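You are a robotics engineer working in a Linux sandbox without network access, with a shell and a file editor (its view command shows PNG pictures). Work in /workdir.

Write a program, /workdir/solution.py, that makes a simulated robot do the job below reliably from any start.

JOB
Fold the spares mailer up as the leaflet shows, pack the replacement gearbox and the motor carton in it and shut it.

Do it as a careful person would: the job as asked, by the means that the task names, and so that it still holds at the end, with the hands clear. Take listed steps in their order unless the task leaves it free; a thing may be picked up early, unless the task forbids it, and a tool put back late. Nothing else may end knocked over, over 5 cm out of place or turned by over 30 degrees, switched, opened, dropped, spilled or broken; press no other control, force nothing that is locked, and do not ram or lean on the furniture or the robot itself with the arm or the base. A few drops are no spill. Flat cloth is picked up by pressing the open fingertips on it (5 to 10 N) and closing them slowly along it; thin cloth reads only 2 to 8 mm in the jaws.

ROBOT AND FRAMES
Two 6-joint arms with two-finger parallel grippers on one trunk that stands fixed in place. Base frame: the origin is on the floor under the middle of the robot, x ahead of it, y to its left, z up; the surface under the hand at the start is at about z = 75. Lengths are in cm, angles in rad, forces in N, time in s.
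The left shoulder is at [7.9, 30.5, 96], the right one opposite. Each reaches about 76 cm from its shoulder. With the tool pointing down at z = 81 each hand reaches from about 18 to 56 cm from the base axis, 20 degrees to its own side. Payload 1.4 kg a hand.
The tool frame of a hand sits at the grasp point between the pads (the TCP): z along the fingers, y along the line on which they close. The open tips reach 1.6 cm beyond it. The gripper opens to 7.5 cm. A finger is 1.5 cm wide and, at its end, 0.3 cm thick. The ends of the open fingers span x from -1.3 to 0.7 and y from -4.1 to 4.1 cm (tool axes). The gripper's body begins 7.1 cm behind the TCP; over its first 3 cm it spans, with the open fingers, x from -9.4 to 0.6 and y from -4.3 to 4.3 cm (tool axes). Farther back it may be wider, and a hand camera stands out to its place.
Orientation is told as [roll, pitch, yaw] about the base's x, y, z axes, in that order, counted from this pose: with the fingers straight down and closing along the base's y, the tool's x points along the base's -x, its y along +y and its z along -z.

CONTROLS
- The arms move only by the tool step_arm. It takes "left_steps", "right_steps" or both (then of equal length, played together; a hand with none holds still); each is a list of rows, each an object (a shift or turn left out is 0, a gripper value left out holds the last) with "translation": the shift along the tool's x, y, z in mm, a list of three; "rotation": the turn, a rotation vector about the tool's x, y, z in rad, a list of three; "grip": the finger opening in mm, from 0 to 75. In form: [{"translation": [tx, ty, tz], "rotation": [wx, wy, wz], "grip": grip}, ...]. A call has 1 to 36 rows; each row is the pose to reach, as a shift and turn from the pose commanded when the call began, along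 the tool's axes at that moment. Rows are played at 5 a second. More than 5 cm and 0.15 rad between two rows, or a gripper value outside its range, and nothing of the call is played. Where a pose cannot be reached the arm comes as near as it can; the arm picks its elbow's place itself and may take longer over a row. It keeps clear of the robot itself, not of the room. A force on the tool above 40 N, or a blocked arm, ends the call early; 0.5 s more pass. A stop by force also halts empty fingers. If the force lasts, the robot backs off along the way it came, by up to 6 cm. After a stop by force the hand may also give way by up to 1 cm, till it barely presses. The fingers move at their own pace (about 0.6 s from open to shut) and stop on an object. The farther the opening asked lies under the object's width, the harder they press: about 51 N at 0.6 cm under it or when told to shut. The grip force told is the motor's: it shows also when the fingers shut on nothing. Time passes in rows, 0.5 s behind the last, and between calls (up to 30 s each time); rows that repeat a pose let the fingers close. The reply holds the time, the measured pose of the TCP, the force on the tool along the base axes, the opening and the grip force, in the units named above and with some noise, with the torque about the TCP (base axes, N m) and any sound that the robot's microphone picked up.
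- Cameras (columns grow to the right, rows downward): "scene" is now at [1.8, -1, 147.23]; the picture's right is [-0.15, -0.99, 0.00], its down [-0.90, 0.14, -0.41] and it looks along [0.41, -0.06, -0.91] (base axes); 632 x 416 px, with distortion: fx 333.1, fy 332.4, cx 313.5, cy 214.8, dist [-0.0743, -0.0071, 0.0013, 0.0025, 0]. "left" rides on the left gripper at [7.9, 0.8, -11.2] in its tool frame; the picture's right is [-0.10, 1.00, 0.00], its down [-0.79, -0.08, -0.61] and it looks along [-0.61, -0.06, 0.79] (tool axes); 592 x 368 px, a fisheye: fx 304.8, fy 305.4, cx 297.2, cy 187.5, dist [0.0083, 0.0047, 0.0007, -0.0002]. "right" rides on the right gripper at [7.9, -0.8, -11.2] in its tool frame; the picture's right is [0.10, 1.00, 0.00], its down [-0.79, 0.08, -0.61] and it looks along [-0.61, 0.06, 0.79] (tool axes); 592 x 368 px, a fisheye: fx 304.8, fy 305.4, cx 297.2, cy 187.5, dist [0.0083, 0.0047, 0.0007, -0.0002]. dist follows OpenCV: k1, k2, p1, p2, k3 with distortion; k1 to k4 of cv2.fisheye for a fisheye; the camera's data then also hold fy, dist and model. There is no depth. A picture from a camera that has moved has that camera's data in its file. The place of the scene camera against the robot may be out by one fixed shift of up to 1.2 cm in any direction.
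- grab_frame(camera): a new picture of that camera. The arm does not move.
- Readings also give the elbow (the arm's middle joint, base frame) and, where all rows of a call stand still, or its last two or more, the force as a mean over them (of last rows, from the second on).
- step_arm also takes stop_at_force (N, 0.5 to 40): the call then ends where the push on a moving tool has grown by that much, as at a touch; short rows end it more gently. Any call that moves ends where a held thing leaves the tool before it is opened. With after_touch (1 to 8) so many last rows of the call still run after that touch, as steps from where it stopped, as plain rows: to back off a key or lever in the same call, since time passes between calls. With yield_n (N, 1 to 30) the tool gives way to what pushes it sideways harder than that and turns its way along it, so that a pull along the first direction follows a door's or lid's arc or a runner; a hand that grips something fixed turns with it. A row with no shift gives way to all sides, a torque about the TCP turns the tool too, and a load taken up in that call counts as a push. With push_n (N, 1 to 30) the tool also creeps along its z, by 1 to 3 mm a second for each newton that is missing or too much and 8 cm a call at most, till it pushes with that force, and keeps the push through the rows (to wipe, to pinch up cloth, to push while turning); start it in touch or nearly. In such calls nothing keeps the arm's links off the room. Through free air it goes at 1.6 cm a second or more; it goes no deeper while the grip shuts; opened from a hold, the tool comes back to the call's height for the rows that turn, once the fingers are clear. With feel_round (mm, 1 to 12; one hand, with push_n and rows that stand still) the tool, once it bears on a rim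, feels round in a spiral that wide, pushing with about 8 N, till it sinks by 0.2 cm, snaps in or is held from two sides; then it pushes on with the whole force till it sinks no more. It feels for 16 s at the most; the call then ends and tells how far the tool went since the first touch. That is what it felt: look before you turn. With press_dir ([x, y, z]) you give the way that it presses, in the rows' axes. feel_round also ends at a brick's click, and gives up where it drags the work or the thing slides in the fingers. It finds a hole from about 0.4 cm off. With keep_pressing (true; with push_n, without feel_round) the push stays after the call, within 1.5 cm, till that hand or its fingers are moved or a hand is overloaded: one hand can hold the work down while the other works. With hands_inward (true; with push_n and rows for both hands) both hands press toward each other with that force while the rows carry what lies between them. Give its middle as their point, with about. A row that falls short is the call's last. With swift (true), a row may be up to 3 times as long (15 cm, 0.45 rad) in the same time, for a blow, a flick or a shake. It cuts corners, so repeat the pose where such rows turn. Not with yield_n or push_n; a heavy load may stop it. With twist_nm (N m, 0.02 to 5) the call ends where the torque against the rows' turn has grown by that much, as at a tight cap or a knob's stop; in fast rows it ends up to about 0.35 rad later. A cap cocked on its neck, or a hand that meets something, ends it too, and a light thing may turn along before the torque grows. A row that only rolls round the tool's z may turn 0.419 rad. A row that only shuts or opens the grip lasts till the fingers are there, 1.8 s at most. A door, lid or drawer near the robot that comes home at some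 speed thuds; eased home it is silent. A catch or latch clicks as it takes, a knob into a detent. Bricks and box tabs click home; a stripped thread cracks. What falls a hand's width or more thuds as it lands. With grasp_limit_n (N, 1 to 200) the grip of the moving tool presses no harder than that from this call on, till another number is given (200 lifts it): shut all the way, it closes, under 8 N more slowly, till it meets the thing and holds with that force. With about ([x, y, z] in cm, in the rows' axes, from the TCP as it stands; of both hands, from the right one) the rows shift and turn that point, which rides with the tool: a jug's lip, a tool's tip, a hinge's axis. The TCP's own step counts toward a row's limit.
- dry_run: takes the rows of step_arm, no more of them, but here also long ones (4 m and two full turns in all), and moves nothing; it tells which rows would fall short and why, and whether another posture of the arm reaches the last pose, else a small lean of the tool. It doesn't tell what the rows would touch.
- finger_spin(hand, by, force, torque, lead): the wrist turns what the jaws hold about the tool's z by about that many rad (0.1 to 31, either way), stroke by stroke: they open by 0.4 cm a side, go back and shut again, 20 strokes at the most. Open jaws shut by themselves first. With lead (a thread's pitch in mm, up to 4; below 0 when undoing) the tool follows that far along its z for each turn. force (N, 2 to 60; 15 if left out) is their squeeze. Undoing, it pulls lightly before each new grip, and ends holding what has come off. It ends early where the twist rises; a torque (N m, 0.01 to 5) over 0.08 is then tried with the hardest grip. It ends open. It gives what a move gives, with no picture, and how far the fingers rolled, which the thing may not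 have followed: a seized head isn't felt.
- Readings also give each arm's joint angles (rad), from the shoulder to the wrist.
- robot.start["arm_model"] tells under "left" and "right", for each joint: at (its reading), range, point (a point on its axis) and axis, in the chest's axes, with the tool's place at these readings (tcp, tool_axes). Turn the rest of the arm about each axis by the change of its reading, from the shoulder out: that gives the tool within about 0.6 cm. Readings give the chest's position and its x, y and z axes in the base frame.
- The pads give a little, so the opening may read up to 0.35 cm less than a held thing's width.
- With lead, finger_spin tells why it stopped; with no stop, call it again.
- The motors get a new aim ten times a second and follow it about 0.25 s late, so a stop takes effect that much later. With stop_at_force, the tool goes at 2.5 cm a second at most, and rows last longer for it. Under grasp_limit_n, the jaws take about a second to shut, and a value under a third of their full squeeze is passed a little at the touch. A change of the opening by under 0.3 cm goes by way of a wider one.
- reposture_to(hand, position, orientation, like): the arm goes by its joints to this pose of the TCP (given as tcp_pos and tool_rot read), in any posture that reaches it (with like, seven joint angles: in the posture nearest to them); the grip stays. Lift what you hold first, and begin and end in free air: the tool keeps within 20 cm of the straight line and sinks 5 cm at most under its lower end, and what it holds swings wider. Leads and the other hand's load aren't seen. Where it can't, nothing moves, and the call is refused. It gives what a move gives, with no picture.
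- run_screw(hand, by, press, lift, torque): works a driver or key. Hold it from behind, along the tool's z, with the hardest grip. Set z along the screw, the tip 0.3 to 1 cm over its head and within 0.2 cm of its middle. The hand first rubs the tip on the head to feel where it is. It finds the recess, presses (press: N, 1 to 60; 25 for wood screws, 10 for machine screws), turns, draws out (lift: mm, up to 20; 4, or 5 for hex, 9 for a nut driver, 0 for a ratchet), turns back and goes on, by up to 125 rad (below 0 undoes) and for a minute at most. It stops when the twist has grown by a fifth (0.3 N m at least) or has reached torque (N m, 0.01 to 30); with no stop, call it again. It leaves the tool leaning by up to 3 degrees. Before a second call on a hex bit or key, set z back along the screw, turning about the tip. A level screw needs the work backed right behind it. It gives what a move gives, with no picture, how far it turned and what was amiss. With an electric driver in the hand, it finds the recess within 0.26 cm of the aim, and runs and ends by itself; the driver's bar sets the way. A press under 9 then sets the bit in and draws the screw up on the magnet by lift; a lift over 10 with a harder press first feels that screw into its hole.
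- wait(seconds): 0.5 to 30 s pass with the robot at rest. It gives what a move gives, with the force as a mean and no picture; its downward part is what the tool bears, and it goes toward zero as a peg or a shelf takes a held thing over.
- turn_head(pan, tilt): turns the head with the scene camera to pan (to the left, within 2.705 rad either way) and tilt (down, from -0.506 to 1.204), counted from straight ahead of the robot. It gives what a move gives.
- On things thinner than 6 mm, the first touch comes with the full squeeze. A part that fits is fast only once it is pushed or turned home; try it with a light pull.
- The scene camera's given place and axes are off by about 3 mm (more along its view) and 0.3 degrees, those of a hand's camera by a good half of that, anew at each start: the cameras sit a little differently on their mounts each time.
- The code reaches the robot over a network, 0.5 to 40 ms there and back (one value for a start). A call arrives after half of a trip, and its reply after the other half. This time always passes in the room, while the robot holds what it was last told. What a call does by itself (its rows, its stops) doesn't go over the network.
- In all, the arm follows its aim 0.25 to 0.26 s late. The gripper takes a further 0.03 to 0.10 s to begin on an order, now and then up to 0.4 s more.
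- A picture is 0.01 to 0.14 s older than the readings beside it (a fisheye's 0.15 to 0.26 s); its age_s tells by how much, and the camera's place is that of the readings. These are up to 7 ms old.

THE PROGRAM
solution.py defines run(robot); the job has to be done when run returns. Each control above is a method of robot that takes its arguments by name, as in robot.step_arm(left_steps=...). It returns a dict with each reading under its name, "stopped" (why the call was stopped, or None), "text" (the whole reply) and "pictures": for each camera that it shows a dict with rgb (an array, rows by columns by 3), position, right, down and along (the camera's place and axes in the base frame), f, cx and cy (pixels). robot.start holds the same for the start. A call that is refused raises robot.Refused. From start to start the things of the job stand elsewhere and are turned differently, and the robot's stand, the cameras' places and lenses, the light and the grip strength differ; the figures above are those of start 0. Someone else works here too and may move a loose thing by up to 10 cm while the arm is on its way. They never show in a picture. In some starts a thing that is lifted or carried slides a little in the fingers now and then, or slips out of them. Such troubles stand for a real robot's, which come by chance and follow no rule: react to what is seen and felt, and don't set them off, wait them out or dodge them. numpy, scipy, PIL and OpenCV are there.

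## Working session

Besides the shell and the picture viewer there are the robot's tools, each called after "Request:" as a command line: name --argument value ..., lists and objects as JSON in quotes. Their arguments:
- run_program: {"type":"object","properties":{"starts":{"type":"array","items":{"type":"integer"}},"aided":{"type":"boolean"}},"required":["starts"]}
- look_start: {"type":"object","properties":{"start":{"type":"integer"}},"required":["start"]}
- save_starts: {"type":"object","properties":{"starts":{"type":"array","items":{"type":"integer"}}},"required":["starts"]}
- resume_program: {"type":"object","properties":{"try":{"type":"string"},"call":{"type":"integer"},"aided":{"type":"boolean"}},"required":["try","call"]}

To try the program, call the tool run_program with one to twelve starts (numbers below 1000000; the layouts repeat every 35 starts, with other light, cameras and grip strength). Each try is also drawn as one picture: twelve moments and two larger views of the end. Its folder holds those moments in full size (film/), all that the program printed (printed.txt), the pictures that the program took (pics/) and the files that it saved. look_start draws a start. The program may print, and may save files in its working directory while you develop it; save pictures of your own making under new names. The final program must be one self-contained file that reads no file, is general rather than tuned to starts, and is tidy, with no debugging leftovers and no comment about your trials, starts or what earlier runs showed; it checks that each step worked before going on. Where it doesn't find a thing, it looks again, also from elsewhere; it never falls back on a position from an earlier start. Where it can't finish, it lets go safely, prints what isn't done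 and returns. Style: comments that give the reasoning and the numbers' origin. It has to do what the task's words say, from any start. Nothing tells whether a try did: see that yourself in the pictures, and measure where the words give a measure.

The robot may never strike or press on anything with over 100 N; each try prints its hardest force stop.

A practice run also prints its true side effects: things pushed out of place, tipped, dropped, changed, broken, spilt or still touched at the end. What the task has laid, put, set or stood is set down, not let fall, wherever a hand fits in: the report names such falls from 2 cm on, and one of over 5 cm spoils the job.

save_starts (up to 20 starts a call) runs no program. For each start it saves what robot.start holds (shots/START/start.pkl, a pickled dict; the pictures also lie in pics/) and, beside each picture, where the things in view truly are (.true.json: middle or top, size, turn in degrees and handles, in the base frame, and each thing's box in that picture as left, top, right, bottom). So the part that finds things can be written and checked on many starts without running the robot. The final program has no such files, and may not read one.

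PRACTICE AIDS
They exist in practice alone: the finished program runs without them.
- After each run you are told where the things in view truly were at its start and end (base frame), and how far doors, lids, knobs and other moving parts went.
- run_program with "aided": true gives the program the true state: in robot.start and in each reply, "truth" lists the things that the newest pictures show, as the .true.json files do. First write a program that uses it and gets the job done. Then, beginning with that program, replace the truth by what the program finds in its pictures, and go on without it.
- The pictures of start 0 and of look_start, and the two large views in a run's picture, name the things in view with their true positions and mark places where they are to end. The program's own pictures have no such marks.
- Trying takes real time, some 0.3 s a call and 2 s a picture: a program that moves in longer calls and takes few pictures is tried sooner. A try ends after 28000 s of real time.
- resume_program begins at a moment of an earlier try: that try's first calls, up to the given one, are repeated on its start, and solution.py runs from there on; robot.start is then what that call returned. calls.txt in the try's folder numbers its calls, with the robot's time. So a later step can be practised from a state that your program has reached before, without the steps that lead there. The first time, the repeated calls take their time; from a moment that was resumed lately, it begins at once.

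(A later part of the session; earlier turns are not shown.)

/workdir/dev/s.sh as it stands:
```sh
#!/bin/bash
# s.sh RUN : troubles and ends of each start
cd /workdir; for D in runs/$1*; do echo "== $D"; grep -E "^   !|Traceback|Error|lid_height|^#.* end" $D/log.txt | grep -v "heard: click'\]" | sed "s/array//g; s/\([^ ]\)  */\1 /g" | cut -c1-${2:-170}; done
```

Request:
run_program --starts '[7,10,18,23,26,33,21,32,12,3]' --aided true

```text
start 7: the program ran to its end; ended at 593 s after 336 calls; force stops 0; side effects: none; picture: runs/054_start7/film.png
truly, at the start (base frame, cm): spares mailer middle [42.1, -0.5, 75.1], turned -25.0 degrees; replacement gearbox middle [33.1, 49.5, 76.0], turned 170.0 degrees; spares mailer inside top [42.3, -0.1, 75.3], turned -25.0 degrees; motor carton middle [32.4, -18.2, 76.0], turned 41.0 degrees; spares mailer left front ear middle [29.5, -2.8, 75.1], turned to -0.0 degrees (shut 90.0, open 0.0); spares mailer front wall middle [38.9, -7.3, 75.1], turned to 0.0 degrees (shut 90.0, open 0.0); spares mailer left outer wall middle [31.4, 4.5, 75.1], turned to -0.0 degrees (shut 90.0, open 0.0); spares mailer left wall top middle [28.4, 5.9, 75.1], turned to -0.0 degrees (shut 90.0, open 0.0); spares mailer left inner wall middle [25.6, 7.2, 75.1], turned to -0.0 degrees (shut 90.0, open 0.0); spares mailer right front ear middle [48.5, -11.7, 75.1], turned to -0.0 degrees (shut 90.0, open 0.0); spares mailer left back ear middle [35.7, 10.7, 75.1], turned to 0.0 degrees (shut 90.0, open 0.0); spares mailer back wall middle [45.3, 6.4, 75.1], turned to -0.0 degrees (shut 90.0, open 0.0); spares mailer right outer wall middle [52.8, -5.5, 75.1], turned to -0.0 degrees (shut 90.0, open 0.0); spares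 mailer right wall top middle [55.8, -6.8, 75.1], turned to -0.0 degrees (shut 90.0, open 0.0); spares mailer right back ear middle [54.8, 1.8, 75.1], turned to 0.0 degrees (shut 90.0, open 0.0); spares mailer left lid wing middle [39.5, 17.3, 75.1], turned to 0.0 degrees (shut 90.0, open 0.0)
truly, at the end (base frame, cm): replacement gearbox middle [40.8, 3.9, 76.3], turned 4.0 degrees; spares mailer inside top [41.7, 1.3, 75.3], turned -178.0 degrees; spares mailer right wall top middle [33.1, 1.4, 81.1], turned to 85.5 degrees (shut 90.0, open 0.0); spares mailer front wall middle [41.5, 6.4, 78.1], turned to 89.1 degrees (shut 90.0, open 0.0); spares mailer tuck flap middle [41.5, 6.1, 78.0], turned to 87.9 degrees (shut 90.0, open 0.0); spares mailer right lid wing middle [34.1, 1.3, 78.7], turned to 93.8 degrees (shut 90.0, open 0.0); spares mailer right outer wall middle [32.8, 1.4, 78.1], turned to 89.5 degrees (shut 90.0, open 0.0); spares mailer right inner wall middle [33.5, 1.4, 78.2], turned to 93.8 degrees (shut 90.0, open 0.0); spares mailer lid middle [41.6, 1.7, 80.8], turned to 91.6 degrees (shut 90.0, open 0.0); spares mailer right back ear middle [33.2, -1.2, 77.9], turned to 89.4 degrees (shut 90.0, open 0.0)
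truly, parts that move: spares mailer left front ear turns from 90 (shut) to 0 (open) degrees: -0 at the start, -23.6 to 151.9 on the way, 89.4 at the end; spares mailer front wall turns from 90 (shut) to 0 (open) degrees: 0 at the start, 0 to 146.6 on the way, 89.1 at the end; spares mailer left outer wall turns from 90 (shut) to 0 (open) degrees: -0 at the start, -0 to 90.4 on the way, 89.5 at the end; spares mailer left wall top turns from 90 (shut) to 0 (open) degrees: -0 at the start, -0 to 95.4 on the way, 85.7 at the end; spares mailer left inner wall turns from 90 (shut) to 0 (open) degrees: -0 at the start, -0 to 112.5 on the way, 93.6 at the end; spares mailer right front ear turns from 90 (shut) to 0 (open) degrees: -0 at the start, -23.6 to 151.3 on the way, 89.3 at the end; spares mailer left back ear turns from 90 (shut) to 0 (open) degrees: 0 at the start, -18.9 to 140.2 on the way, 89.4 at the end; spares mailer back wall turns from 90 (shut) to 0 (open) degrees: -0 at the start, -0 to 144.6 on the way, 91.3 at the end
The mailer is folded, packed and shut.

start 10: the program ran to its end; ended at 541 s after 312 calls; force stops 0; side effects: none; picture: runs/054_start10/film.png
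truly, at the start (base frame, cm): spares mailer middle [47.6, 2.3, 75.1], turned -95.0 degrees; replacement gearbox middle [57.2, 41.5, 76.0], turned -157.0 degrees; spares mailer inside top [48.0, 2.3, 75.3], turned -95.0 degrees; motor carton middle [62.4, -22.6, 76.0], turned 107.0 degrees; packing box middle [3.0, 73.0, 79.0], turned 3.0 degrees; spares mailer right inner wall middle [45.9, -15.9, 75.1], turned to -0.0 degrees (shut 90.0, open 0.0); packing box lid middle [2.5, 82.0, 89.0], turned to 105.0 degrees (shut 0.0, open 120.0); spares mailer left inner wall middle [49.3, 20.5, 75.1], turned to -0.0 degrees (shut 90.0, open 0.0); spares mailer right wall top middle [46.2, -12.7, 75.1], turned to -0.0 degrees (shut 90.0, open 0.0); spares mailer left front ear middle [41.2, 13.5, 75.1], turned to -0.0 degrees (shut 90.0, open 0.0)
truly, at the end (base frame, cm): spares mailer middle [43.6, 0.8, 75.1], turned -91.0 degrees; replacement gearbox middle [40.9, -0.1, 76.3], turned 97.0 degrees; spares mailer inside top [44.0, 0.8, 75.3], turned -91.0 degrees; motor carton middle [46.0, 1.2, 76.3], turned -97.0 degrees; spares mailer left wall top middle [43.7, 9.4, 81.1], turned to 80.2 degrees (shut 90.0, open 0.0); spares mailer left lid wing middle [48.0, 8.1, 85.7], turned to 98.8 degrees (shut 90.0, open 0.0); spares mailer right wall top middle [43.5, -7.7, 81.1], turned to 79.7 degrees (shut 90.0, open 0.0); spares mailer right lid wing middle [47.8, -6.8, 85.7], turned to 92.7 degrees (shut 90.0, open 0.0); spares mailer left outer wall middle [43.7, 9.7, 78.1], turned to 89.6 degrees (shut 90.0, open 0.0); spares mailer left inner wall middle [43.7, 9.0, 78.3], turned to 99.0 degrees (shut 90.0, open 0.0); spares mailer right outer wall middle [43.5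, -8.0, 78.1], turned to 89.6 degrees (shut 90.0, open 0.0); spares mailer right inner wall middle [43.5, -7.3, 78.3], turned to 99.4 degrees (shut 90.0, open 0.0); spares mailer left back ear middle [46.9, 9.3, 78.3], turned to 89.7 degrees (shut 90.0, open 0.0); spares mailer tuck flap middle [51.1, 0.7, 92.4], turned to -1.0 degrees (shut 90.0, open 0.0); spares mailer front wall middle [39.0, 0.9, 78.1], turned to 91.3 degrees (shut 90.0, open 0.0)
truly, parts that move: spares mailer right inner wall turns from 90 (shut) to 0 (open) degrees: -0 at the start, -0 to 104.9 on the way, 99.4 at the end; packing box lid turns from 0 (shut) to 120 (open) degrees: 105 at the start, 105 to 105 on the way, 105 at the end; spares mailer left inner wall turns from 90 (shut) to 0 (open) degrees: -0 at the start, -0 to 109.9 on the way, 99 at the end; spares mailer right wall top turns from 90 (shut) to 0 (open) degrees: -0 at the start, -0 to 94 on the way, 79.7 at the end; spares mailer left front ear turns from 90 (shut) to 0 (open) degrees: -0 at the start, -19 to 144.7 on the way, 89.3 at the end; spares mailer left wall top turns from 90 (shut) to 0 (open) degrees: -0 at the start, -0 to 81.9 on the way, 80.2 at the end; spares mailer left outer wall turns from 90 (shut) to 0 (open) degrees: -0 at the start, -0 to 90.4 on the way, 89.6 at the end; spares mailer right front ear turns from 90 (shut) to 0 (open) degrees: -0 at the start, -19 to 149.7 on the way, 89.3 at the end
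Could not see that the gearbox still lies clear of the wings: the part isn't in the fingers.
Not done either: fold the tuck flap, lower the lid, shut the lid

start 18: the program ran to its end; ended at 536 s after 321 calls; force stops 0; side effects: none; picture: runs/054_start18/film.png
truly, at the start (base frame, cm): spares mailer middle [39.0, -1.1, 75.1], turned 84.0 degrees; replacement gearbox middle [46.5, 38.8, 76.0], turned 106.0 degrees; spares mailer inside top [38.6, -1.0, 75.3], turned 84.0 degrees; motor carton middle [33.8, -30.8, 76.0], turned 41.0 degrees; spares mailer left back ear middle [30.4, -10.7, 75.1], turned to 0.0 degrees (shut 90.0, open 0.0); spares mailer left outer wall middle [37.7, -12.8, 75.1], turned to -0.0 degrees (shut 90.0, open 0.0); spares mailer left wall top middle [37.3, -16.0, 75.1], turned to -0.0 degrees (shut 90.0, open 0.0); spares mailer left inner wall middle [37.0, -19.2, 75.1], turned to -0.0 degrees (shut 90.0, open 0.0); spares mailer left lid wing middle [23.0, -9.2, 75.1], turned to 0.0 degrees (shut 90.0, open 0.0); spares mailer back wall middle [31.4, -0.2, 75.1], turned to -0.0 degrees (shut 90.0, open 0.0); spares mailer right back ear middle [32.7, 10.2, 75.1], turned to 0.0 degrees (shut 90.0, open 0.0); spares mailer right lid wing middle [25.1, 10.3, 75.1], turned to 0.0 degrees (shut 90.0, open 0.0); spares mailer left front ear middle [45.2, -12.3, 75.1], turned to -0.0 degrees (shut 90.0, open 0.0); spares mailer lid middle [24.0, 0.6, 75.1], turned to -0.0 degrees (shut 90.0, open 0.0); spares mailer right wall top middle [40.6, 13.9, 75.1], turned to -0.0 degrees (shut 90.0, open 0.0); spares mailer right inner wall middle [41.0, 17.1, 75.1], turned to -0.0 degrees (shut 90.0, open 0.0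)
truly, at the end (base frame, cm): spares mailer middle [43.1, 2.2, 75.1], turned -87.0 degrees; replacement gearbox middle [42.0, 0.7, 76.3], turned 100.0 degrees; spares mailer inside top [43.5, 2.2, 75.3], turned -87.0 degrees; motor carton middle [53.4, -30.9, 76.0], turned 0.0 degrees; spares mailer left wall top middle [42.7, 10.7, 81.1], turned to 85.3 degrees (shut 90.0, open 0.0); spares mailer left lid wing middle [47.0, 9.6, 85.7], turned to 101.4 degrees (shut 90.0, open 0.0); spares mailer left front ear middle [39.9, 10.5, 78.1], turned to 89.3 degrees (shut 90.0, open 0.0); spares mailer left outer wall middle [42.7, 11.0, 78.1], turned to 89.5 degrees (shut 90.0, open 0.0); spares mailer left inner wall middle [42.7, 10.3, 78.2], turned to 94.0 degrees (shut 90.0, open 0.0); spares mailer left back ear middle [45.8, 10.8, 78.2], turned to 89.5 degrees (shut 90.0, open 0.0); spares mailer tuck flap middle [50.5, 2.5, 92.4], turned to -0.3 degrees (shut 90.0, open 0.0); spares mailer right wall top middle [43.5, -6.4, 81.1], turned to 80.8 degrees (shut 90.0, open 0.0); spares mailer right lid wing middle [47.7, -5.5, 85.7], turned to 84.3 degrees (shut 90.0, open 0.0); spares mailer right front ear middle [40.7, -6.5, 78.1], turned to 89.3 degrees (shut 90.0, open 0.0); spares mailer front wall middle [38.3, 1.9, 78.1], turned to 86.7 degrees (shut 90.0, open 0.0); spares mailer right outer wall middle [43.5, -6.7, 78.1], turned to 89.5 degrees (shut 90.0, open 0.0)
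truly, parts that move: spares mailer left back ear turns from 90 (shut) to 0 (open) degrees: 0 at the start, -10.5 to 155.2 on the way, 89.5 at the end; spares mailer left outer wall turns from 90 (shut) to 0 (open) degrees: -0 at the start, -0 to 90.5 on the way, 89.5 at the end; spares mailer left wall top turns from 90 (shut) to 0 (open) degrees: -0 at the start, -0 to 93 on the way, 85.3 at the end; spares mailer left inner wall turns from 90 (shut) to 0 (open) degrees: -0 at the start, -0 to 109.9 on the way, 94 at the end; spares mailer left lid wing turns from 90 (shut) to 0 (open) degrees: 0 at the start, -0.2 to 170.6 on the way, 101.4 at the end; spares mailer back wall turns from 90 (shut) to 0 (open) degrees: -0 at the start, -0 to 141.2 on the way, 80.5 at the end; spares mailer right back ear turns from 90 (shut) to 0 (open) degrees: 0 at the start, -10.5 to 141.8 on the way, 89.3 at the end; spares mailer right lid wing turns from 90 (shut) to 0 (open) degrees: 0 at the start, -1.4 to 164.6 on the way, 84.3 at the end
Could not pack the gearbox: the part isn't in the fingers.
Not done either: pack the motor carton, see that the gearbox still lies clear of the wings, fold the tuck flap, lower the lid, shut the lid

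start 23: the program ran to its end; ended at 433 s after 285 calls; force stops 0; side effects: none; picture: runs/054_start23/film.png
truly, at the start (base frame, cm): spares mailer middle [25.4, -14.8, 75.1], turned -113.0 degrees; replacement gearbox middle [22.0, 15.8, 76.0], turned 65.0 degrees; spares mailer inside top [25.8, -15.0, 75.3], turned -113.0 degrees; motor carton middle [30.3, -37.8, 76.0], turned -33.0 degrees; spares mailer right back ear middle [28.1, -27.4, 75.1], turned to 0.0 degrees (shut 90.0, open 0.0); spares mailer left front ear middle [22.7, -2.2, 75.1], turned to -0.0 degrees (shut 90.0, open 0.0); spares mailer left outer wall middle [30.1, -4.0, 75.1], turned to -0.0 degrees (shut 90.0, open 0.0); spares mailer left wall top middle [31.4, -1.0, 75.1], turned to -0.0 degrees (shut 90.0, open 0.0); spares mailer right outer wall middle [20.8, -25.7, 75.1], turned to -0.0 degrees (shut 90.0, open 0.0); spares mailer right wall top middle [19.5, -28.7, 75.1], turned to -0.0 degrees (shut 90.0, open 0.0); spares mailer left inner wall middle [32.6, 2.0, 75.1], turned to -0.0 degrees (shut 90.0, open 0.0); spares mailer right inner wall middle [18.2, -31.6, 75.1], turned to -0.0 degrees (shut 90.0, open 0.0); spares mailer right lid wing middle [35.4, -29.8, 75.1], turned to 0.0 degrees (shut 90.0, open 0.0); spares mailer left back ear middle [36.4, -8.1, 75.1], turned to 0.0 degrees (shut 90.0, open 0.0); spares mailer front wall middle [18.5, -11.8, 75.1], turned to 0.0 degrees (shut 90.0, open 0.0); spares mailer back wall middle [32.4, -17.8, 75.1], turned to -0.0 degrees (shut 90.0, open 0.0)
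truly, at the end (base frame, cm): spares mailer middle [35.4, -0.2, 75.2], turned -176.0 degrees; replacement gearbox middle [34.0, 36.9, 76.0], turned 1.0 degrees; spares mailer inside top [35.4, -0.6, 75.3], turned -176.0 degrees; motor carton middle [35.1, -43.1, 76.0], turned 0.0 degrees; spares mailer tuck flap middle [37.0, -22.3, 75.2], turned to 0.4 degrees (shut 90.0, open 0.0); spares mailer right lid wing middle [26.7, -15.9, 75.2], turned to 0.2 degrees (shut 90.0, open 0.0); spares mailer lid middle [36.5, -15.2, 75.1], turned to 0.0 degrees (shut 90.0, open 0.0); spares mailer right back ear middle [25.4, -8.4, 75.2], turned to 0.3 degrees (shut 90.0, open 0.0); spares mailer left lid wing middle [46.3, -14.5, 75.2], turned to 0.8 degrees (shut 90.0, open 0.0); spares mailer back wall middle [35.9, -7.8, 75.2], turned to -0.0 degrees (shut 90.0, open 0.0); spares mailer front wall middle [34.8, 7.3, 75.2], turned to 0.0 degrees (shut 90.0, open 0.0); spares mailer right front ear middle [24.4, 6.5, 75.2], turned to 0.2 degrees (shut 90.0, open 0.0); spares mailer left front ear middle [45.3, 8.0, 75.2], turned to 0.2 degrees (shut 90.0, open 0.0); spares mailer left back ear middle [46.4, -6.9, 75.2], turned to 0.4 degrees (shut 90.0, open 0.0)
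truly, parts that move: spares mailer right back ear turns from 90 (shut) to 0 (open) degrees: 0 at the start, 0 to 0.3 on the way, 0.3 at the end; spares mailer left front ear turns from 90 (shut) to 0 (open) degrees: -0 at the start, -0 to 0.2 on the way, 0.2 at the end; spares mailer left outer wall turns from 90 (shut) to 0 (open) degrees: -0 at the start, -0 to 0.1 on the way, 0 at the end; spares mailer left wall top turns from 90 (shut) to 0 (open) degrees: -0 at the start, -0 to -0 on the way, 0 at the end; spares mailer right outer wall turns from 90 (shut) to 0 (open) degrees: -0 at the start, -0 to 0.1 on the way, 0 at the end; spares mailer right wall top turns from 90 (shut) to 0 (open) degrees: -0 at the start, -0 to -0 on the way, -0 at the end; spares mailer left inner wall turns from 90 (shut) to 0 (open) degrees: -0 at the start, -0 to -0 on the way, 0 at the end; spares mailer right inner wall turns from 90 (shut) to 0 (open) degrees: -0 at the start, -0 to -0 on the way, -0 at the end
Could not lay the blank square: the blank doesn't slide into place.
Not done either: raise the long walls, turn the box to the robot, fold the right ears, roll the right wall, fold the right wing, fold the left ears, roll the left wall, fold the left wing, pack the gearbox, pack the motor carton, see that the gearbox still lies clear of the wings, fold the tuck flap, lower the lid, shut the lid

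start 26: the program ran to its end; ended at 588 s after 332 calls; force stops 0; side effects: none; picture: runs/054_start26/film.png
truly, at the start (base frame, cm): spares mailer middle [39.5, -11.5, 75.1], turned 55.0 degrees; replacement gearbox middle [32.6, 22.1, 76.0], turned 137.0 degrees; spares mailer inside top [39.2, -11.2, 75.3], turned 55.0 degrees; motor carton middle [34.7, -42.1, 76.0], turned 3.0 degrees; spares mailer lid middle [27.2, -2.8, 75.1], turned to -0.0 degrees (shut 90.0, open 0.0); spares mailer tuck flap middle [21.4, 1.2, 75.1], turned to -0.0 degrees (shut 90.0, open 0.0); spares mailer right lid wing middle [32.9, 5.2, 75.1], turned to 0.0 degrees (shut 90.0, open 0.0); spares mailer back wall middle [33.3, -7.1, 75.1], turned to -0.0 degrees (shut 90.0, open 0.0); spares mailer right back ear middle [39.5, 1.4, 75.1], turned to 0.0 degrees (shut 90.0, open 0.0); spares mailer left lid wing middle [21.6, -10.9, 75.1], turned to 0.0 degrees (shut 90.0, open 0.0); spares mailer left inner wall middle [29.1, -26.5, 75.1], turned to -0.0 degrees (shut 90.0, open 0.0); spares mailer left wall top middle [30.9, -23.8, 75.1], turned to -0.0 degrees (shut 90.0, open 0.0); spares mailer left back ear middle [27.4, -15.8, 75.1], turned to 0.0 degrees (shut 90.0, open 0.0); spares mailer left outer wall middle [32.8, -21.1, 75.1], turned to -0.0 degrees (shut 90.0, open 0.0); spares mailer left front ear middle [39.6, -24.3, 75.1], turned to -0.0 degrees (shut 90.0, open 0.0); spares mailer right outer wall middle [46.3, -1.8, 75.1], turned to -0.0 degrees (shut 90.0, open 0.0)
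truly, at the end (base frame, cm): spares mailer middle [40.9, 0.7, 75.1], turned 179.0 degrees; replacement gearbox middle [40.2, 3.0, 76.3], turned 4.0 degrees; spares mailer inside top [40.9, 0.3, 75.3], turned 179.0 degrees; spares mailer right wall top middle [32.4, 0.9, 81.1], turned to 78.0 degrees (shut 90.0, open 0.0); spares mailer front wall middle [41.0, 5.3, 78.1], turned to 91.2 degrees (shut 90.0, open 0.0); spares mailer tuck flap middle [41.0, 5.0, 78.0], turned to 85.9 degrees (shut 90.0, open 0.0); spares mailer right inner wall middle [32.8, 0.9, 78.3], turned to 101.1 degrees (shut 90.0, open 0.0); spares mailer right back ear middle [32.4, -1.8, 78.0], turned to 89.4 degrees (shut 90.0, open 0.0); spares mailer back wall middle [40.8, -4.0, 78.1], turned to 89.4 degrees (shut 90.0, open 0.0); spares mailer right outer wall middle [32.1, 0.9, 78.1], turned to 89.6 degrees (shut 90.0, open 0.0); spares mailer right lid wing middle [33.5, 0.5, 78.7], turned to 96.4 degrees (shut 90.0, open 0.0); spares mailer lid middle [40.9, 0.5, 80.8], turned to 93.5 degrees (shut 90.0, open 0.0)
truly, parts that move: spares mailer lid turns from 90 (shut) to 0 (open) degrees: -0 at the start, -7.5 to 103.4 on the way, 93.5 at the end; spares mailer tuck flap turns from 90 (shut) to 0 (open) degrees: -0 at the start, -1.2 to 123.1 on the way, 85.9 at the end; spares mailer right lid wing turns from 90 (shut) to 0 (open) degrees: 0 at the start, 0 to 163.6 on the way, 96.4 at the end; spares mailer back wall turns from 90 (shut) to 0 (open) degrees: -0 at the start, -0.1 to 141.6 on the way, 89.4 at the end; spares mailer right back ear turns from 90 (shut) to 0 (open) degrees: 0 at the start, -11.3 to 140.2 on the way, 89.4 at the end; spares mailer left lid wing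 turns from 90 (shut) to 0 (open) degrees: 0 at the start, 0 to 161.2 on the way, 96 at the end; spares mailer left inner wall turns from 90 (shut) to 0 (open) degrees: -0 at the start, -0 to 110.8 on the way, 100.7 at the end; spares mailer left wall top turns from 90 (shut) to 0 (open) degrees: -0 at the start, -0 to 93.6 on the way, 78.5 at the end
The mailer is folded, packed and shut.

start 33: the program ran to its end; ended at 629 s after 360 calls; force stops 0; side effects: none; picture: runs/054_start33/film.png
truly, at the start (base frame, cm): spares mailer middle [40.7, 4.6, 75.1], turned -82.0 degrees; replacement gearbox middle [45.7, 29.4, 76.0], turned -69.0 degrees; spares mailer inside top [41.1, 4.7, 75.3], turned -82.0 degrees; motor carton middle [29.8, -10.0, 76.0], turned -40.0 degrees; spares mailer right front ear middle [34.7, -6.8, 75.1], turned to -0.0 degrees (shut 90.0, open 0.0); spares mailer left wall top middle [38.7, 19.6, 75.1], turned to -0.0 degrees (shut 90.0, open 0.0); spares mailer left inner wall middle [38.3, 22.7, 75.1], turned to -0.0 degrees (shut 90.0, open 0.0); spares mailer left front ear middle [31.9, 14.0, 75.1], turned to -0.0 degrees (shut 90.0, open 0.0); spares mailer left outer wall middle [39.1, 16.3, 75.1], turned to -0.0 degrees (shut 90.0, open 0.0); spares mailer right outer wall middle [42.3, -7.1, 75.1], turned to -0.0 degrees (shut 90.0, open 0.0); spares mailer right wall top middle [42.7, -10.3, 75.1], turned to -0.0 degrees (shut 90.0, open 0.0); spares mailer right inner wall middle [43.2, -13.5, 75.1], turned to -0.0 degrees (shut 90.0, open 0.0); spares mailer left back ear middle [46.7, 16.0, 75.1], turned to 0.0 degrees (shut 90.0, open 0.0); spares mailer front wall middle [33.2, 3.6, 75.1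], turned to 0.0 degrees (shut 90.0, open 0.0); spares mailer right back ear middle [49.5, -4.8, 75.1], turned to 0.0 degrees (shut 90.0, open 0.0); spares mailer back wall middle [48.3, 5.6, 75.1], turned to -0.0 degrees (shut 90.0, open 0.0)
truly, at the end (base frame, cm): spares mailer middle [41.4, 0.6, 75.1], turned -179.0 degrees; replacement gearbox middle [41.2, 2.8, 76.3], turned -176.0 degrees; spares mailer inside top [41.4, 0.2, 75.3], turned -179.0 degrees; spares mailer right wall top middle [32.8, 0.4, 81.1], turned to 78.4 degrees (shut 90.0, open 0.0); spares mailer front wall middle [41.3, 5.1, 78.1], turned to 91.3 degrees (shut 90.0, open 0.0); spares mailer tuck flap middle [41.3, 4.8, 78.0], turned to 85.8 degrees (shut 90.0, open 0.0); spares mailer right inner wall middle [33.2, 0.4, 78.3], turned to 100.7 degrees (shut 90.0, open 0.0); spares mailer right outer wall middle [32.5, 0.4, 78.1], turned to 89.6 degrees (shut 90.0, open 0.0); spares mailer right back ear middle [32.9, -2.3, 78.0], turned to 89.4 degrees (shut 90.0, open 0.0); spares mailer right lid wing middle [33.7, 0.0, 78.7], turned to 91.4 degrees (shut 90.0, open 0.0); spares mailer back wall middle [41.4, -4.1, 78.1], turned to 89.3 degrees (shut 90.0, open 0.0); spares mailer lid middle [41.4, 0.3, 80.8], turned to 93.6 degrees (shut 90.0, open 0.0)
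truly, parts that move: spares mailer right front ear turns from 90 (shut) to 0 (open) degrees: -0 at the start, -18.6 to 148.8 on the way, 89.3 at the end; spares mailer left wall top turns from 90 (shut) to 0 (open) degrees: -0 at the start, -0 to 92.3 on the way, 78.8 at the end; spares mailer left inner wall turns from 90 (shut) to 0 (open) degrees: -0 at the start, -0 to 109.3 on the way, 100.4 at the end; spares mailer left front ear turns from 90 (shut) to 0 (open) degrees: -0 at the start, -18.6 to 153.3 on the way, 89.4 at the end; spares mailer left outer wall turns from 90 (shut) to 0 (open) degrees: -0 at the start, -0 to 90.5 on the way, 89.6 at the end; spares mailer right outer wall turns from 90 (shut) to 0 (open) degrees: -0 at the start, -0 to 90.4 on the way, 89.6 at the end; spares mailer right wall top turns from 90 (shut) to 0 (open) degrees: -0 at the start, -0 to 84.2 on the way, 78.4 at the end; spares mailer right inner wall turns from 90 (shut) to 0 (open) degrees: -0 at the start, -0 to 110.9 on the way, 100.7 at the end
The mailer is folded, packed and shut.

start 21: the program ran to its end; ended at 604 s after 333 calls; force stops 0; side effects: none; picture: runs/054_start21/film.png
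truly, at the start (base frame, cm): spares mailer middle [42.3, -1.6, 75.1], turned 152.0 degrees; replacement gearbox middle [42.1, 39.3, 76.0], turned 67.0 degrees; spares mailer inside top [42.1, -1.9, 75.3], turned 152.0 degrees; motor carton middle [44.7, -31.2, 76.0], turned 62.0 degrees; spares mailer right lid wing middle [26.7, -10.3, 75.1], turned to 0.0 degrees (shut 90.0, open 0.0); spares mailer lid middle [35.4, -14.9, 75.1], turned to -0.0 degrees (shut 90.0, open 0.0); spares mailer back wall middle [38.8, -8.3, 75.1], turned to -0.0 degrees (shut 90.0, open 0.0); spares mailer right back ear middle [29.6, -3.3, 75.1], turned to 0.0 degrees (shut 90.0, open 0.0); spares mailer tuck flap middle [32.1, -21.2, 75.1], turned to -0.0 degrees (shut 90.0, open 0.0); spares mailer right outer wall middle [31.9, 3.9, 75.1], turned to -0.0 degrees (shut 90.0, open 0.0); spares mailer left lid wing middle [44.1, -19.4, 75.1], turned to 0.0 degrees (shut 90.0, open 0.0); spares mailer right wall top middle [29.0, 5.4, 75.1], turned to -0.0 degrees (shut 90.0, open 0.0); spares mailer left back ear middle [48.2, -13.1, 75.1], turned to 0.0 degrees (shut 90.0, open 0.0); spares mailer right front ear middle [36.5, 9.9, 75.1], turned to -0.0 degrees (shut 90.0, open 0.0); spares mailer right inner wall middle [26.1, 6.9, 75.1], turned to -0.0 degrees (shut 90.0, open 0.0); spares mailer front wall middle [45.8, 5.1, 75.1], turned to 0.0 degrees (shut 90.0, open 0.0)
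truly, at the end (base frame, cm): spares mailer middle [41.8, 2.8, 75.1], turned -176.0 degrees; replacement gearbox middle [40.8, 4.8, 76.3], turned -176.0 degrees; spares mailer inside top [41.9, 2.4, 75.3], turned -176.0 degrees; motor carton middle [41.5, 0.6, 76.3], turned 3.0 degrees; spares mailer right wall top middle [33.3, 2.2, 81.1], turned to 79.2 degrees (shut 90.0, open 0.0); spares mailer front wall middle [41.5, 7.4, 78.1], turned to 91.3 degrees (shut 90.0, open 0.0); spares mailer tuck flap middle [41.5, 7.1, 78.0], turned to 85.8 degrees (shut 90.0, open 0.0); spares mailer right inner wall middle [33.7, 2.3, 78.3], turned to 99.9 degrees (shut 90.0, open 0.0); spares mailer right outer wall middle [33.0, 2.2, 78.1], turned to 89.6 degrees (shut 90.0, open 0.0); spares mailer right lid wing middle [34.3, 1.9, 78.7], turned to 93.3 degrees (shut 90.0, open 0.0); spares mailer lid middle [41.9, 2.6, 80.8], turned to 93.6 degrees (shut 90.0, open 0.0); spares mailer right back ear middle [33.5, -0.4, 78.0], turned to 89.4 degrees (shut 90.0, open 0.0); spares mailer back wall middle [42.2, -1.8, 78.1], turned to 89.3 degrees (shut 90.0, open 0.0)
truly, parts that move: spares mailer right lid wing turns from 90 (shut) to 0 (open) degrees: 0 at the start, 0 to 157.2 on the way, 93.3 at the end; spares mailer lid turns from 90 (shut) to 0 (open) degrees: -0 at the start, -9.9 to 101.3 on the way, 93.6 at the end; spares mailer back wall turns from 90 (shut) to 0 (open) degrees: -0 at the start, -0.1 to 144 on the way, 89.3 at the end; spares mailer right back ear turns from 90 (shut) to 0 (open) degrees: 0 at the start, -17.4 to 146.6 on the way, 89.4 at the end; spares mailer tuck flap turns from 90 (shut) to 0 (open) degrees: -0 at the start, -1.8 to 116.6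 on the way, 85.8 at the end; spares mailer right outer wall turns from 90 (shut) to 0 (open) degrees: -0 at the start, -0 to 90.4 on the way, 89.6 at the end; spares mailer left lid wing turns from 90 (shut) to 0 (open) degrees: 0 at the start, 0 to 156.2 on the way, 93.2 at the end; spares mailer right wall top turns from 90 (shut) to 0 (open) degrees: -0 at the start, -0 to 96.1 on the way, 79.2 at the end
The mailer is folded, packed and shut.

start 32: the program ran to its end; ended at 609 s after 343 calls; force stops 0; side effects: none; picture: runs/054_start32/film.png
truly, at the start (base frame, cm): spares mailer middle [45.7, 11.2, 75.1], turned -124.0 degrees; replacement gearbox middle [36.4, 30.0, 76.0], turned -160.0 degrees; spares mailer inside top [46.1, 11.0, 75.3], turned -124.0 degrees; motor carton middle [39.6, -17.4, 76.0], turned -36.0 degrees; spares mailer front wall middle [39.5, 15.5, 75.1], turned to 0.0 degrees (shut 90.0, open 0.0); spares mailer right front ear middle [33.7, 6.7, 75.1], turned to -0.0 degrees (shut 90.0, open 0.0); spares mailer left front ear middle [45.5, 24.1, 75.1], turned to -0.0 degrees (shut 90.0, open 0.0); spares mailer right outer wall middle [39.1, 1.5, 75.1], turned to -0.0 degrees (shut 90.0, open 0.0); spares mailer right wall top middle [37.2, -1.2, 75.1], turned to -0.0 degrees (shut 90.0, open 0.0); spares mailer right inner wall middle [35.4, -3.9, 75.1], turned to -0.0 degrees (shut 90.0, open 0.0); spares mailer left outer wall middle [52.4, 21.0, 75.1], turned to -0.0 degrees (shut 90.0, open 0.0); spares mailer back wall middle [52.0, 7.0, 75.1], turned to -0.0 degrees (shut 90.0, open 0.0); spares mailer right back ear middle [46.0, -1.6, 75.1], turned to 0.0 degrees (shut 90.0, open 0.0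); spares mailer left wall top middle [54.2, 23.7, 75.1], turned to -0.0 degrees (shut 90.0, open 0.0); spares mailer left inner wall middle [56.0, 26.4, 75.1], turned to -0.0 degrees (shut 90.0, open 0.0); spares mailer left back ear middle [57.8, 15.7, 75.1], turned to 0.0 degrees (shut 90.0, open 0.0)
truly, at the end (base frame, cm): spares mailer middle [41.2, 1.5, 75.1], turned 180.0 degrees; replacement gearbox middle [41.2, 3.8, 76.3], turned 4.0 degrees; spares mailer inside top [41.2, 1.1, 75.3], turned 180.0 degrees; motor carton middle [41.0, -1.1, 76.3], turned -3.0 degrees; spares mailer right wall top middle [32.7, 1.6, 81.1], turned to 78.4 degrees (shut 90.0, open 0.0); spares mailer front wall middle [41.2, 6.1, 78.1], turned to 91.3 degrees (shut 90.0, open 0.0); spares mailer tuck flap middle [41.2, 5.8, 78.0], turned to 85.7 degrees (shut 90.0, open 0.0); spares mailer right inner wall middle [33.1, 1.6, 78.3], turned to 100.7 degrees (shut 90.0, open 0.0); spares mailer right outer wall middle [32.3, 1.6, 78.1], turned to 89.6 degrees (shut 90.0, open 0.0); spares mailer right lid wing middle [33.5, 1.2, 78.7], turned to 90.7 degrees (shut 90.0, open 0.0); spares mailer lid middle [41.2, 1.3, 80.8], turned to 93.6 degrees (shut 90.0, open 0.0); spares mailer right back ear middle [32.7, -1.1, 78.0], turned to 89.4 degrees (shut 90.0, open 0.0); spares mailer back wall middle [41.2, -3.2, 78.1], turned to 89.3 degrees (shut 90.0, open 0.0)
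truly, parts that move: spares mailer front wall turns from 90 (shut) to 0 (open) degrees: 0 at the start, 0 to 145.4 on the way, 91.3 at the end; spares mailer right front ear turns from 90 (shut) to 0 (open) degrees: -0 at the start, -20.3 to 150.4 on the way, 89.3 at the end; spares mailer left front ear turns from 90 (shut) to 0 (open) degrees: -0 at the start, -20.3 to 149.4 on the way, 89.4 at the end; spares mailer right outer wall turns from 90 (shut) to 0 (open) degrees: -0 at the start, -0 to 90.5 on the way, 89.6 at the end; spares mailer right wall top turns from 90 (shut) to 0 (open) degrees: -0 at the start, -0 to 95 on the way, 78.4 at the end; spares mailer right inner wall turns from 90 (shut) to 0 (open) degrees: -0 at the start, -0 to 110.4 on the way, 100.7 at the end; spares mailer left outer wall turns from 90 (shut) to 0 (open) degrees: -0 at the start, -0 to 90.4 on the way, 89.6 at the end; spares mailer back wall turns from 90 (shut) to 0 (open) degrees: -0 at the start, -0.1 to 142.9 on the way, 89.3 at the end
The mailer is folded, packed and shut.

start 12: the program ran to its end; ended at 549 s after 387 calls; force stops 0; side effects: none; picture: runs/054_start12/film.png
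truly, at the start (base frame, cm): spares mailer middle [37.8, -5.9, 75.1], turned -80.0 degrees; replacement gearbox middle [28.2, 34.2, 76.0], turned -94.0 degrees; spares mailer inside top [38.2, -5.9, 75.3], turned -80.0 degrees; motor carton middle [24.6, -21.1, 76.0], turned -100.0 degrees; spares mailer left inner wall middle [34.6, 12.1, 75.1], turned to -0.0 degrees (shut 90.0, open 0.0); spares mailer left wall top middle [35.2, 8.9, 75.1], turned to -0.0 degrees (shut 90.0, open 0.0); spares mailer front wall middle [30.3, -7.2, 75.1], turned to 0.0 degrees (shut 90.0, open 0.0); spares mailer right front ear middle [32.2, -17.6, 75.1], turned to -0.0 degrees (shut 90.0, open 0.0); spares mailer left outer wall middle [35.7, 5.7, 75.1], turned to -0.0 degrees (shut 90.0, open 0.0); spares mailer left front ear middle [28.6, 3.1, 75.1], turned to -0.0 degrees (shut 90.0, open 0.0); spares mailer right outer wall middle [39.8, -17.6, 75.1], turned to -0.0 degrees (shut 90.0, open 0.0); spares mailer left back ear middle [43.3, 5.7, 75.1], turned to 0.0 degrees (shut 90.0, open 0.0); spares mailer right wall top middle [40.4, -20.8, 75.1], turned to -0.0 degrees (shut 90.0, open 0.0); spares mailer right inner wall middle [40.9, -23.9, 75.1], turned to -0.0 degrees (shut 90.0, open 0.0); spares mailer right back ear middle [46.9, -15.0, 75.1], turned to 0.0 degrees (shut 90.0, open 0.0); spares mailer back wall middle [45.3, -4.6, 75.1], turned to -0.0 degrees (shut 90.0, open 0.0)
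truly, at the end (base frame, cm): spares mailer middle [42.0, -0.9, 75.1], turned -88.0 degrees; replacement gearbox middle [39.6, -0.9, 76.3], turned 94.0 degrees; spares mailer inside top [42.4, -0.9, 75.3], turned -88.0 degrees; motor carton middle [24.6, -21.1, 76.0], turned -100.0 degrees; spares mailer right wall top middle [42.3, -9.5, 81.1], turned to 80.0 degrees (shut 90.0, open 0.0); spares mailer left wall top middle [41.7, 7.6, 81.1], turned to 80.3 degrees (shut 90.0, open 0.0); spares mailer left lid wing middle [46.4, 6.9, 85.8], turned to 89.9 degrees (shut 90.0, open 0.0); spares mailer right lid wing middle [46.9, -8.3, 85.8], turned to 93.5 degrees (shut 90.0, open 0.0); spares mailer right front ear middle [39.5, -9.5, 78.0], turned to 89.3 degrees (shut 90.0, open 0.0); spares mailer right outer wall middle [42.3, -9.8, 78.1], turned to 89.5 degrees (shut 90.0, open 0.0); spares mailer left outer wall middle [41.7, 7.9, 78.1], turned to 89.5 degrees (shut 90.0, open 0.0); spares mailer right inner wall middle [42.3, -9.1, 78.3], turned to 99.1 degrees (shut 90.0, open 0.0); spares mailer left inner wall middle [41.7, 7.2, 78.3], turned to 98.9 degrees (shut 90.0, open 0.0); spares mailer left back ear middle [44.9, 7.7, 78.3], turned to 89.5 degrees (shut 90.0, open 0.0); spares mailer tuck flap middle [50.4, -0.6, 92.2], turned to -1.1 degrees (shut 90.0, open 0.0); spares mailer front wall middle [37.2, -1.1, 78.1], turned to 87.2 degrees (shut 90.0, open 0.0)
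truly, parts that move: spares mailer left inner wall turns from 90 (shut) to 0 (open) degrees: -0 at the start, -0 to 110.3 on the way, 98.9 at the end; spares mailer left wall top turns from 90 (shut) to 0 (open) degrees: -0 at the start, -0 to 94.2 on the way, 80.3 at the end; spares mailer front wall turns from 90 (shut) to 0 (open) degrees: 0 at the start, 0 to 144.9 on the way, 87.2 at the end; spares mailer right front ear turns from 90 (shut) to 0 (open) degrees: -0 at the start, -18.9 to 155.8 on the way, 89.3 at the end; spares mailer left outer wall turns from 90 (shut) to 0 (open) degrees: -0 at the start, -0 to 90.4 on the way, 89.5 at the end; spares mailer left front ear turns from 90 (shut) to 0 (open) degrees: -0 at the start, -18.9 to 147.1 on the way, 89.3 at the end; spares mailer right outer wall turns from 90 (shut) to 0 (open) degrees: -0 at the start, -0 to 90.5 on the way, 89.5 at the end; spares mailer left back ear turns from 90 (shut) to 0 (open) degrees: 0 at the start, -18 to 138 on the way, 89.5 at the end
Could not pack the motor carton: the part isn't in the fingers.
Not done either: see that the gearbox still lies clear of the wings, fold the tuck flap, lower the lid, shut the lid

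start 3: the program ran to its end; ended at 620 s after 342 calls; force stops 0; side effects: none; picture: runs/054_start3/film.png
truly, at the start (base frame, cm): spares mailer middle [45.5, -6.8, 75.1], turned -86.0 degrees; replacement gearbox middle [62.4, 14.2, 76.0], turned -137.0 degrees; spares mailer inside top [45.9, -6.8, 75.3], turned -86.0 degrees; motor carton middle [56.8, -23.5, 76.0], turned -128.0 degrees; packing box middle [3.0, 63.0, 79.0], turned 3.0 degrees; packing box lid middle [2.5, 72.0, 89.0], turned to 105.0 degrees (shut 0.0, open 120.0); spares mailer right inner wall middle [46.9, -25.0, 75.1], turned to -0.0 degrees (shut 90.0, open 0.0); spares mailer right front ear middle [38.9, -17.8, 75.1], turned to -0.0 degrees (shut 90.0, open 0.0); spares mailer right wall top middle [46.6, -21.8, 75.1], turned to -0.0 degrees (shut 90.0, open 0.0); spares mailer left inner wall middle [44.1, 11.4, 75.1], turned to -0.0 degrees (shut 90.0, open 0.0); spares mailer right outer wall middle [46.4, -18.6, 75.1], turned to -0.0 degrees (shut 90.0, open 0.0)
truly, at the end (base frame, cm): spares mailer middle [40.9, 2.0, 75.1], turned 179.0 degrees; replacement gearbox middle [41.5, 4.4, 76.3], turned 1.0 degrees; spares mailer inside top [40.9, 1.6, 75.3], turned 179.0 degrees; spares mailer front wall middle [41.0, 6.6, 78.1], turned to 91.3 degrees (shut 90.0, open 0.0); spares mailer right wall top middle [32.4, 2.2, 81.1], turned to 77.4 degrees (shut 90.0, open 0.0); spares mailer right inner wall middle [32.7, 2.2, 78.3], turned to 101.7 degrees (shut 90.0, open 0.0); spares mailer right outer wall middle [32.0, 2.2, 78.1], turned to 89.7 degrees (shut 90.0, open 0.0); spares mailer right lid wing middle [33.5, 1.8, 78.7], turned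 to 98.7 degrees (shut 90.0, open 0.0); spares mailer lid middle [40.9, 1.8, 80.8], turned to 93.6 degrees (shut 90.0, open 0.0); spares mailer back wall middle [40.8, -2.7, 78.1], turned to 89.3 degrees (shut 90.0, open 0.0); spares mailer right back ear middle [32.3, -0.5, 78.0], turned to 89.4 degrees (shut 90.0, open 0.0)
truly, parts that move: packing box lid turns from 0 (shut) to 120 (open) degrees: 105 at the start, 105 to 105 on the way, 105 at the end; spares mailer right inner wall turns from 90 (shut) to 0 (open) degrees: -0 at the start, -0 to 111.2 on the way, 101.7 at the end; spares mailer right front ear turns from 90 (shut) to 0 (open) degrees: -0 at the start, -17.2 to 154.5 on the way, 89.4 at the end; spares mailer right wall top turns from 90 (shut) to 0 (open) degrees: -0 at the start, -0 to 81.8 on the way, 77.4 at the end; spares mailer left inner wall turns from 90 (shut) to 0 (open) degrees: -0 at the start, -0 to 110.5 on the way, 101.1 at the end; spares mailer right outer wall turns from 90 (shut) to 0 (open) degrees: -0 at the start, -0 to 90.5 on the way, 89.7 at the end; spares mailer front wall turns from 90 (shut) to 0 (open) degrees: 0 at the start, 0 to 144.3 on the way, 91.3 at the end; spares mailer left wall top turns from 90 (shut) to 0 (open) degrees: -0 at the start, -0 to 93.5 on the way, 78 at the end
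The mailer is folded, packed and shut.
```

```bash
cd /workdir; dev/s.sh 054 200
```

```text
== runs/054_start10
   ! 366.6 call 219 ['stopped in row 5 (left hand): the held thing left the tool; the commanded pose is now the measured one']
   ! 442.5 call 257 ['the left forearm leant on something, up to 4 N']
   ! 483.5 call 279 ['the right forearm leant on something, up to 5 N']
   ! FAILED carry+5 the part isn't in the fingers
   ! 484.4 call 280 ['the right forearm leant on something, up to 4 N']
   ! 498.8 call 287 ['the right forearm leant on something, up to 4 N']
   ! 499.9 call 288 ['the right forearm leant on something, up to 5 N']
   ! FAILED carry+5 the part isn't in the fingers
   ! 500.9 call 289 ['the right forearm leant on something, up to 4 N']
   ! FAILED carry+5 the part isn't in the fingers
   ! FAILED carry+5 the part isn't in the fingers
   ! FAILED insist+11 the part isn't in the fingers
#541 end M[43.6, 0.8, 75.1] -91.0 t0 F=91 B=80 LID=2 lfe=89 lbe=90 lw=99 lo=90 lt=80 li=99 rfe=89 rbe=90 rw=93 ro=90 rt=80 ri=99
== runs/054_start12
   ! 254.8 call 166 ['stopped in row 6 (left hand): the held thing left the tool; the commanded pose is now the measured one']
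   ! 372.6 call 227 ['stopped in row 4 (right hand): the held thing left the tool; the commanded pose is now the measured one']
   ! FAILED pick+18 the motor carton shows in a new place at each look
   ! FAILED pick+18 the motor carton shows in a new place at each look
   ! FAILED pick+18 the motor carton shows in a new place at each look
   ! FAILED carry+5 the part isn't in the fingers
   ! FAILED insist+11 the part isn't in the fingers
#549 end M[42.0, -0.9, 75.1] -88.0 t0 F=87 B=80 LID=-3 lfe=89 lbe=90 lw=90 lo=90 lt=80 li=99 rfe=89 rbe=90 rw=94 ro=90 rt=80 ri=99
== runs/054_start18
   ! 129.0 call 100 ["left hand out of reach, approached as far as the arm can: row 2 (row 2: the arm would meet the robot's body; short by 2.0 cm and 0.105 rad)"]
   ! 289.2 call 189 ['stopped in row 5 (left hand): the held thing left the tool; the commanded pose is now the measured one']
   ! 409.6 call 251 ['stopped in row 5 (right hand): the held thing left the tool; the commanded pose is now the measured one']
   ! 475.5 call 284 ['the left forearm leant on something, up to 5 N']
   ! 476.6 call 285 ['the left forearm leant on something, up to 5 N']
   ! 477.5 call 286 ['the left forearm leant on something, up to 5 N']
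   ! FAILED pack+46 the gearbox doesn't lie right in the box
   ! 494.0 call 296 ['the right forearm leant on something, up to 5 N']
   ! 495.1 call 297 ['the right forearm leant on something, up to 6 N']
   ! FAILED carry+5 the part isn't in the fingers
   ! 496.2 call 298 ['the right forearm leant on something, up to 5 N']
   ! 511.4 call 306 ['the right forearm leant on something, up to 5 N']
   ! FAILED carry+5 the part isn't in the fingers
   ! 512.6 call 307 ['the right forearm leant on something, up to 5 N']
   ! 526.7 call 314 ['the right forearm leant on something, up to 4 N']
   ! 527.9 call 315 ['the right forearm leant on something, up to 6 N']
   ! FAILED carry+5 the part isn't in the fingers
   ! 529.0 call 316 ['the right forearm leant on something, up to 5 N']
   ! FAILED insist+11 the part isn't in the fingers
#536 end M[43.1, 2.2, 75.1] -87.0 t0 F=87 B=80 lfe=89 lbe=90 lw=101 lo=90 lt=85 li=94 rfe=89 rbe=89 rw=84 ro=90 rt=81 ri=98
== runs/054_start21
   ! 265.9 call 174 ['stopped in row 6 (right hand): the held thing left the tool; the commanded pose is now the measured one']
   ! 385.7 call 234 ['stopped in row 8 (left hand): the held thing left the tool; the commanded pose is now the measured one']
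   ! 455.9 call 269 ['the left forearm leant on something, up to 4 N']
   lid_height 5.9
#604 end M[41.8, 2.8, 75.1] -176.0 t0 F=91 B=89 LID=94 T=86 lfe=89 lbe=89 lw=93 lo=90 lt=78 li=100 rfe=89 rbe=89 rw=93 ro=90 rt=79 ri=100
== runs/054_start23
   ! FAILED square_up+7 the blank doesn't slide into place
   ! FAILED square_up+7 the blank doesn't slide into place
   ! FAILED square_up+7 the blank doesn't slide into place
   ! FAILED square_up+7 the blank doesn't slide into place
   ! FAILED insist+11 the blank doesn't slide into place
#433 end M[35.4, -0.2, 75.2] -176.0 t0
== runs/054_start26
   ! 260.4 call 174 ['stopped in row 5 (left hand): the held thing left the tool; the commanded pose is now the measured one']
   ! 374.9 call 232 ['stopped in row 5 (right hand): the held thing left the tool; the commanded pose is now the measured one']
   lid_height 5.6
#588 end M[40.9, 0.7, 75.1] 179.0 t0 F=91 B=89 LID=94 T=86 lfe=89 lbe=89 lw=96 lo=90 lt=78 li=101 rfe=89 rbe=89 rw=96 ro=90 rt=78 ri=101
== runs/054_start3
   ! 292.7 call 189 ['stopped in row 7 (left hand): the held thing left the tool; the commanded pose is now the measured one']
   lid_height 5.8
#620 end M[40.9, 2.0, 75.1] 179.0 t0 F=91 B=89 LID=94 T=86 lfe=89 lbe=89 lw=96 lo=90 lt=78 li=101 rfe=89 rbe=89 rw=99 ro=90 rt=77 ri=102
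== runs/054_start32
   ! 271.9 call 181 ['stopped in row 7 (right hand): the held thing left the tool; the commanded pose is now the measured one']
   ! 386.5 call 241 ['stopped in row 7 (left hand): the held thing left the tool; the commanded pose is now the measured one']
   lid_height 5.7
#609 end M[41.2, 1.5, 75.1] 180.0 t0 F=91 B=89 LID=94 T=86 lfe=89 lbe=89 lw=94 lo=90 lt=78 li=101 rfe=89 rbe=89 rw=91 ro=90 rt=78 ri=101
== runs/054_start33
   ! 300.7 call 204 ['stopped in row 6 (left hand): the held thing left the tool; the commanded pose is now the measured one']
   lid_height 5.7
#629 end M[41.4, 0.6, 75.1] -179.0 t0 F=91 B=89 LID=94 T=86 lfe=89 lbe=89 lw=93 lo=90 lt=79 li=100 rfe=89 rbe=89 rw=91 ro=90 rt=78 ri=101
== runs/054_start7
   ! 256.1 call 169 ['stopped in row 5 (left hand): the held thing left the tool; the commanded pose is now the measured one']
   ! 373.3 call 229 ['stopped in row 5 (right hand): the held thing left the tool; the commanded pose is now the measured one']
   lid_height 5.8
#593 end M[41.6, 1.7, 75.1] -178.0 t0 F=89 B=91 LID=92 T=88 lfe=89 lbe=89 lw=94 lo=90 lt=86 li=94 rfe=89 rbe=89 rw=94 ro=90 rt=86 ri=94
```

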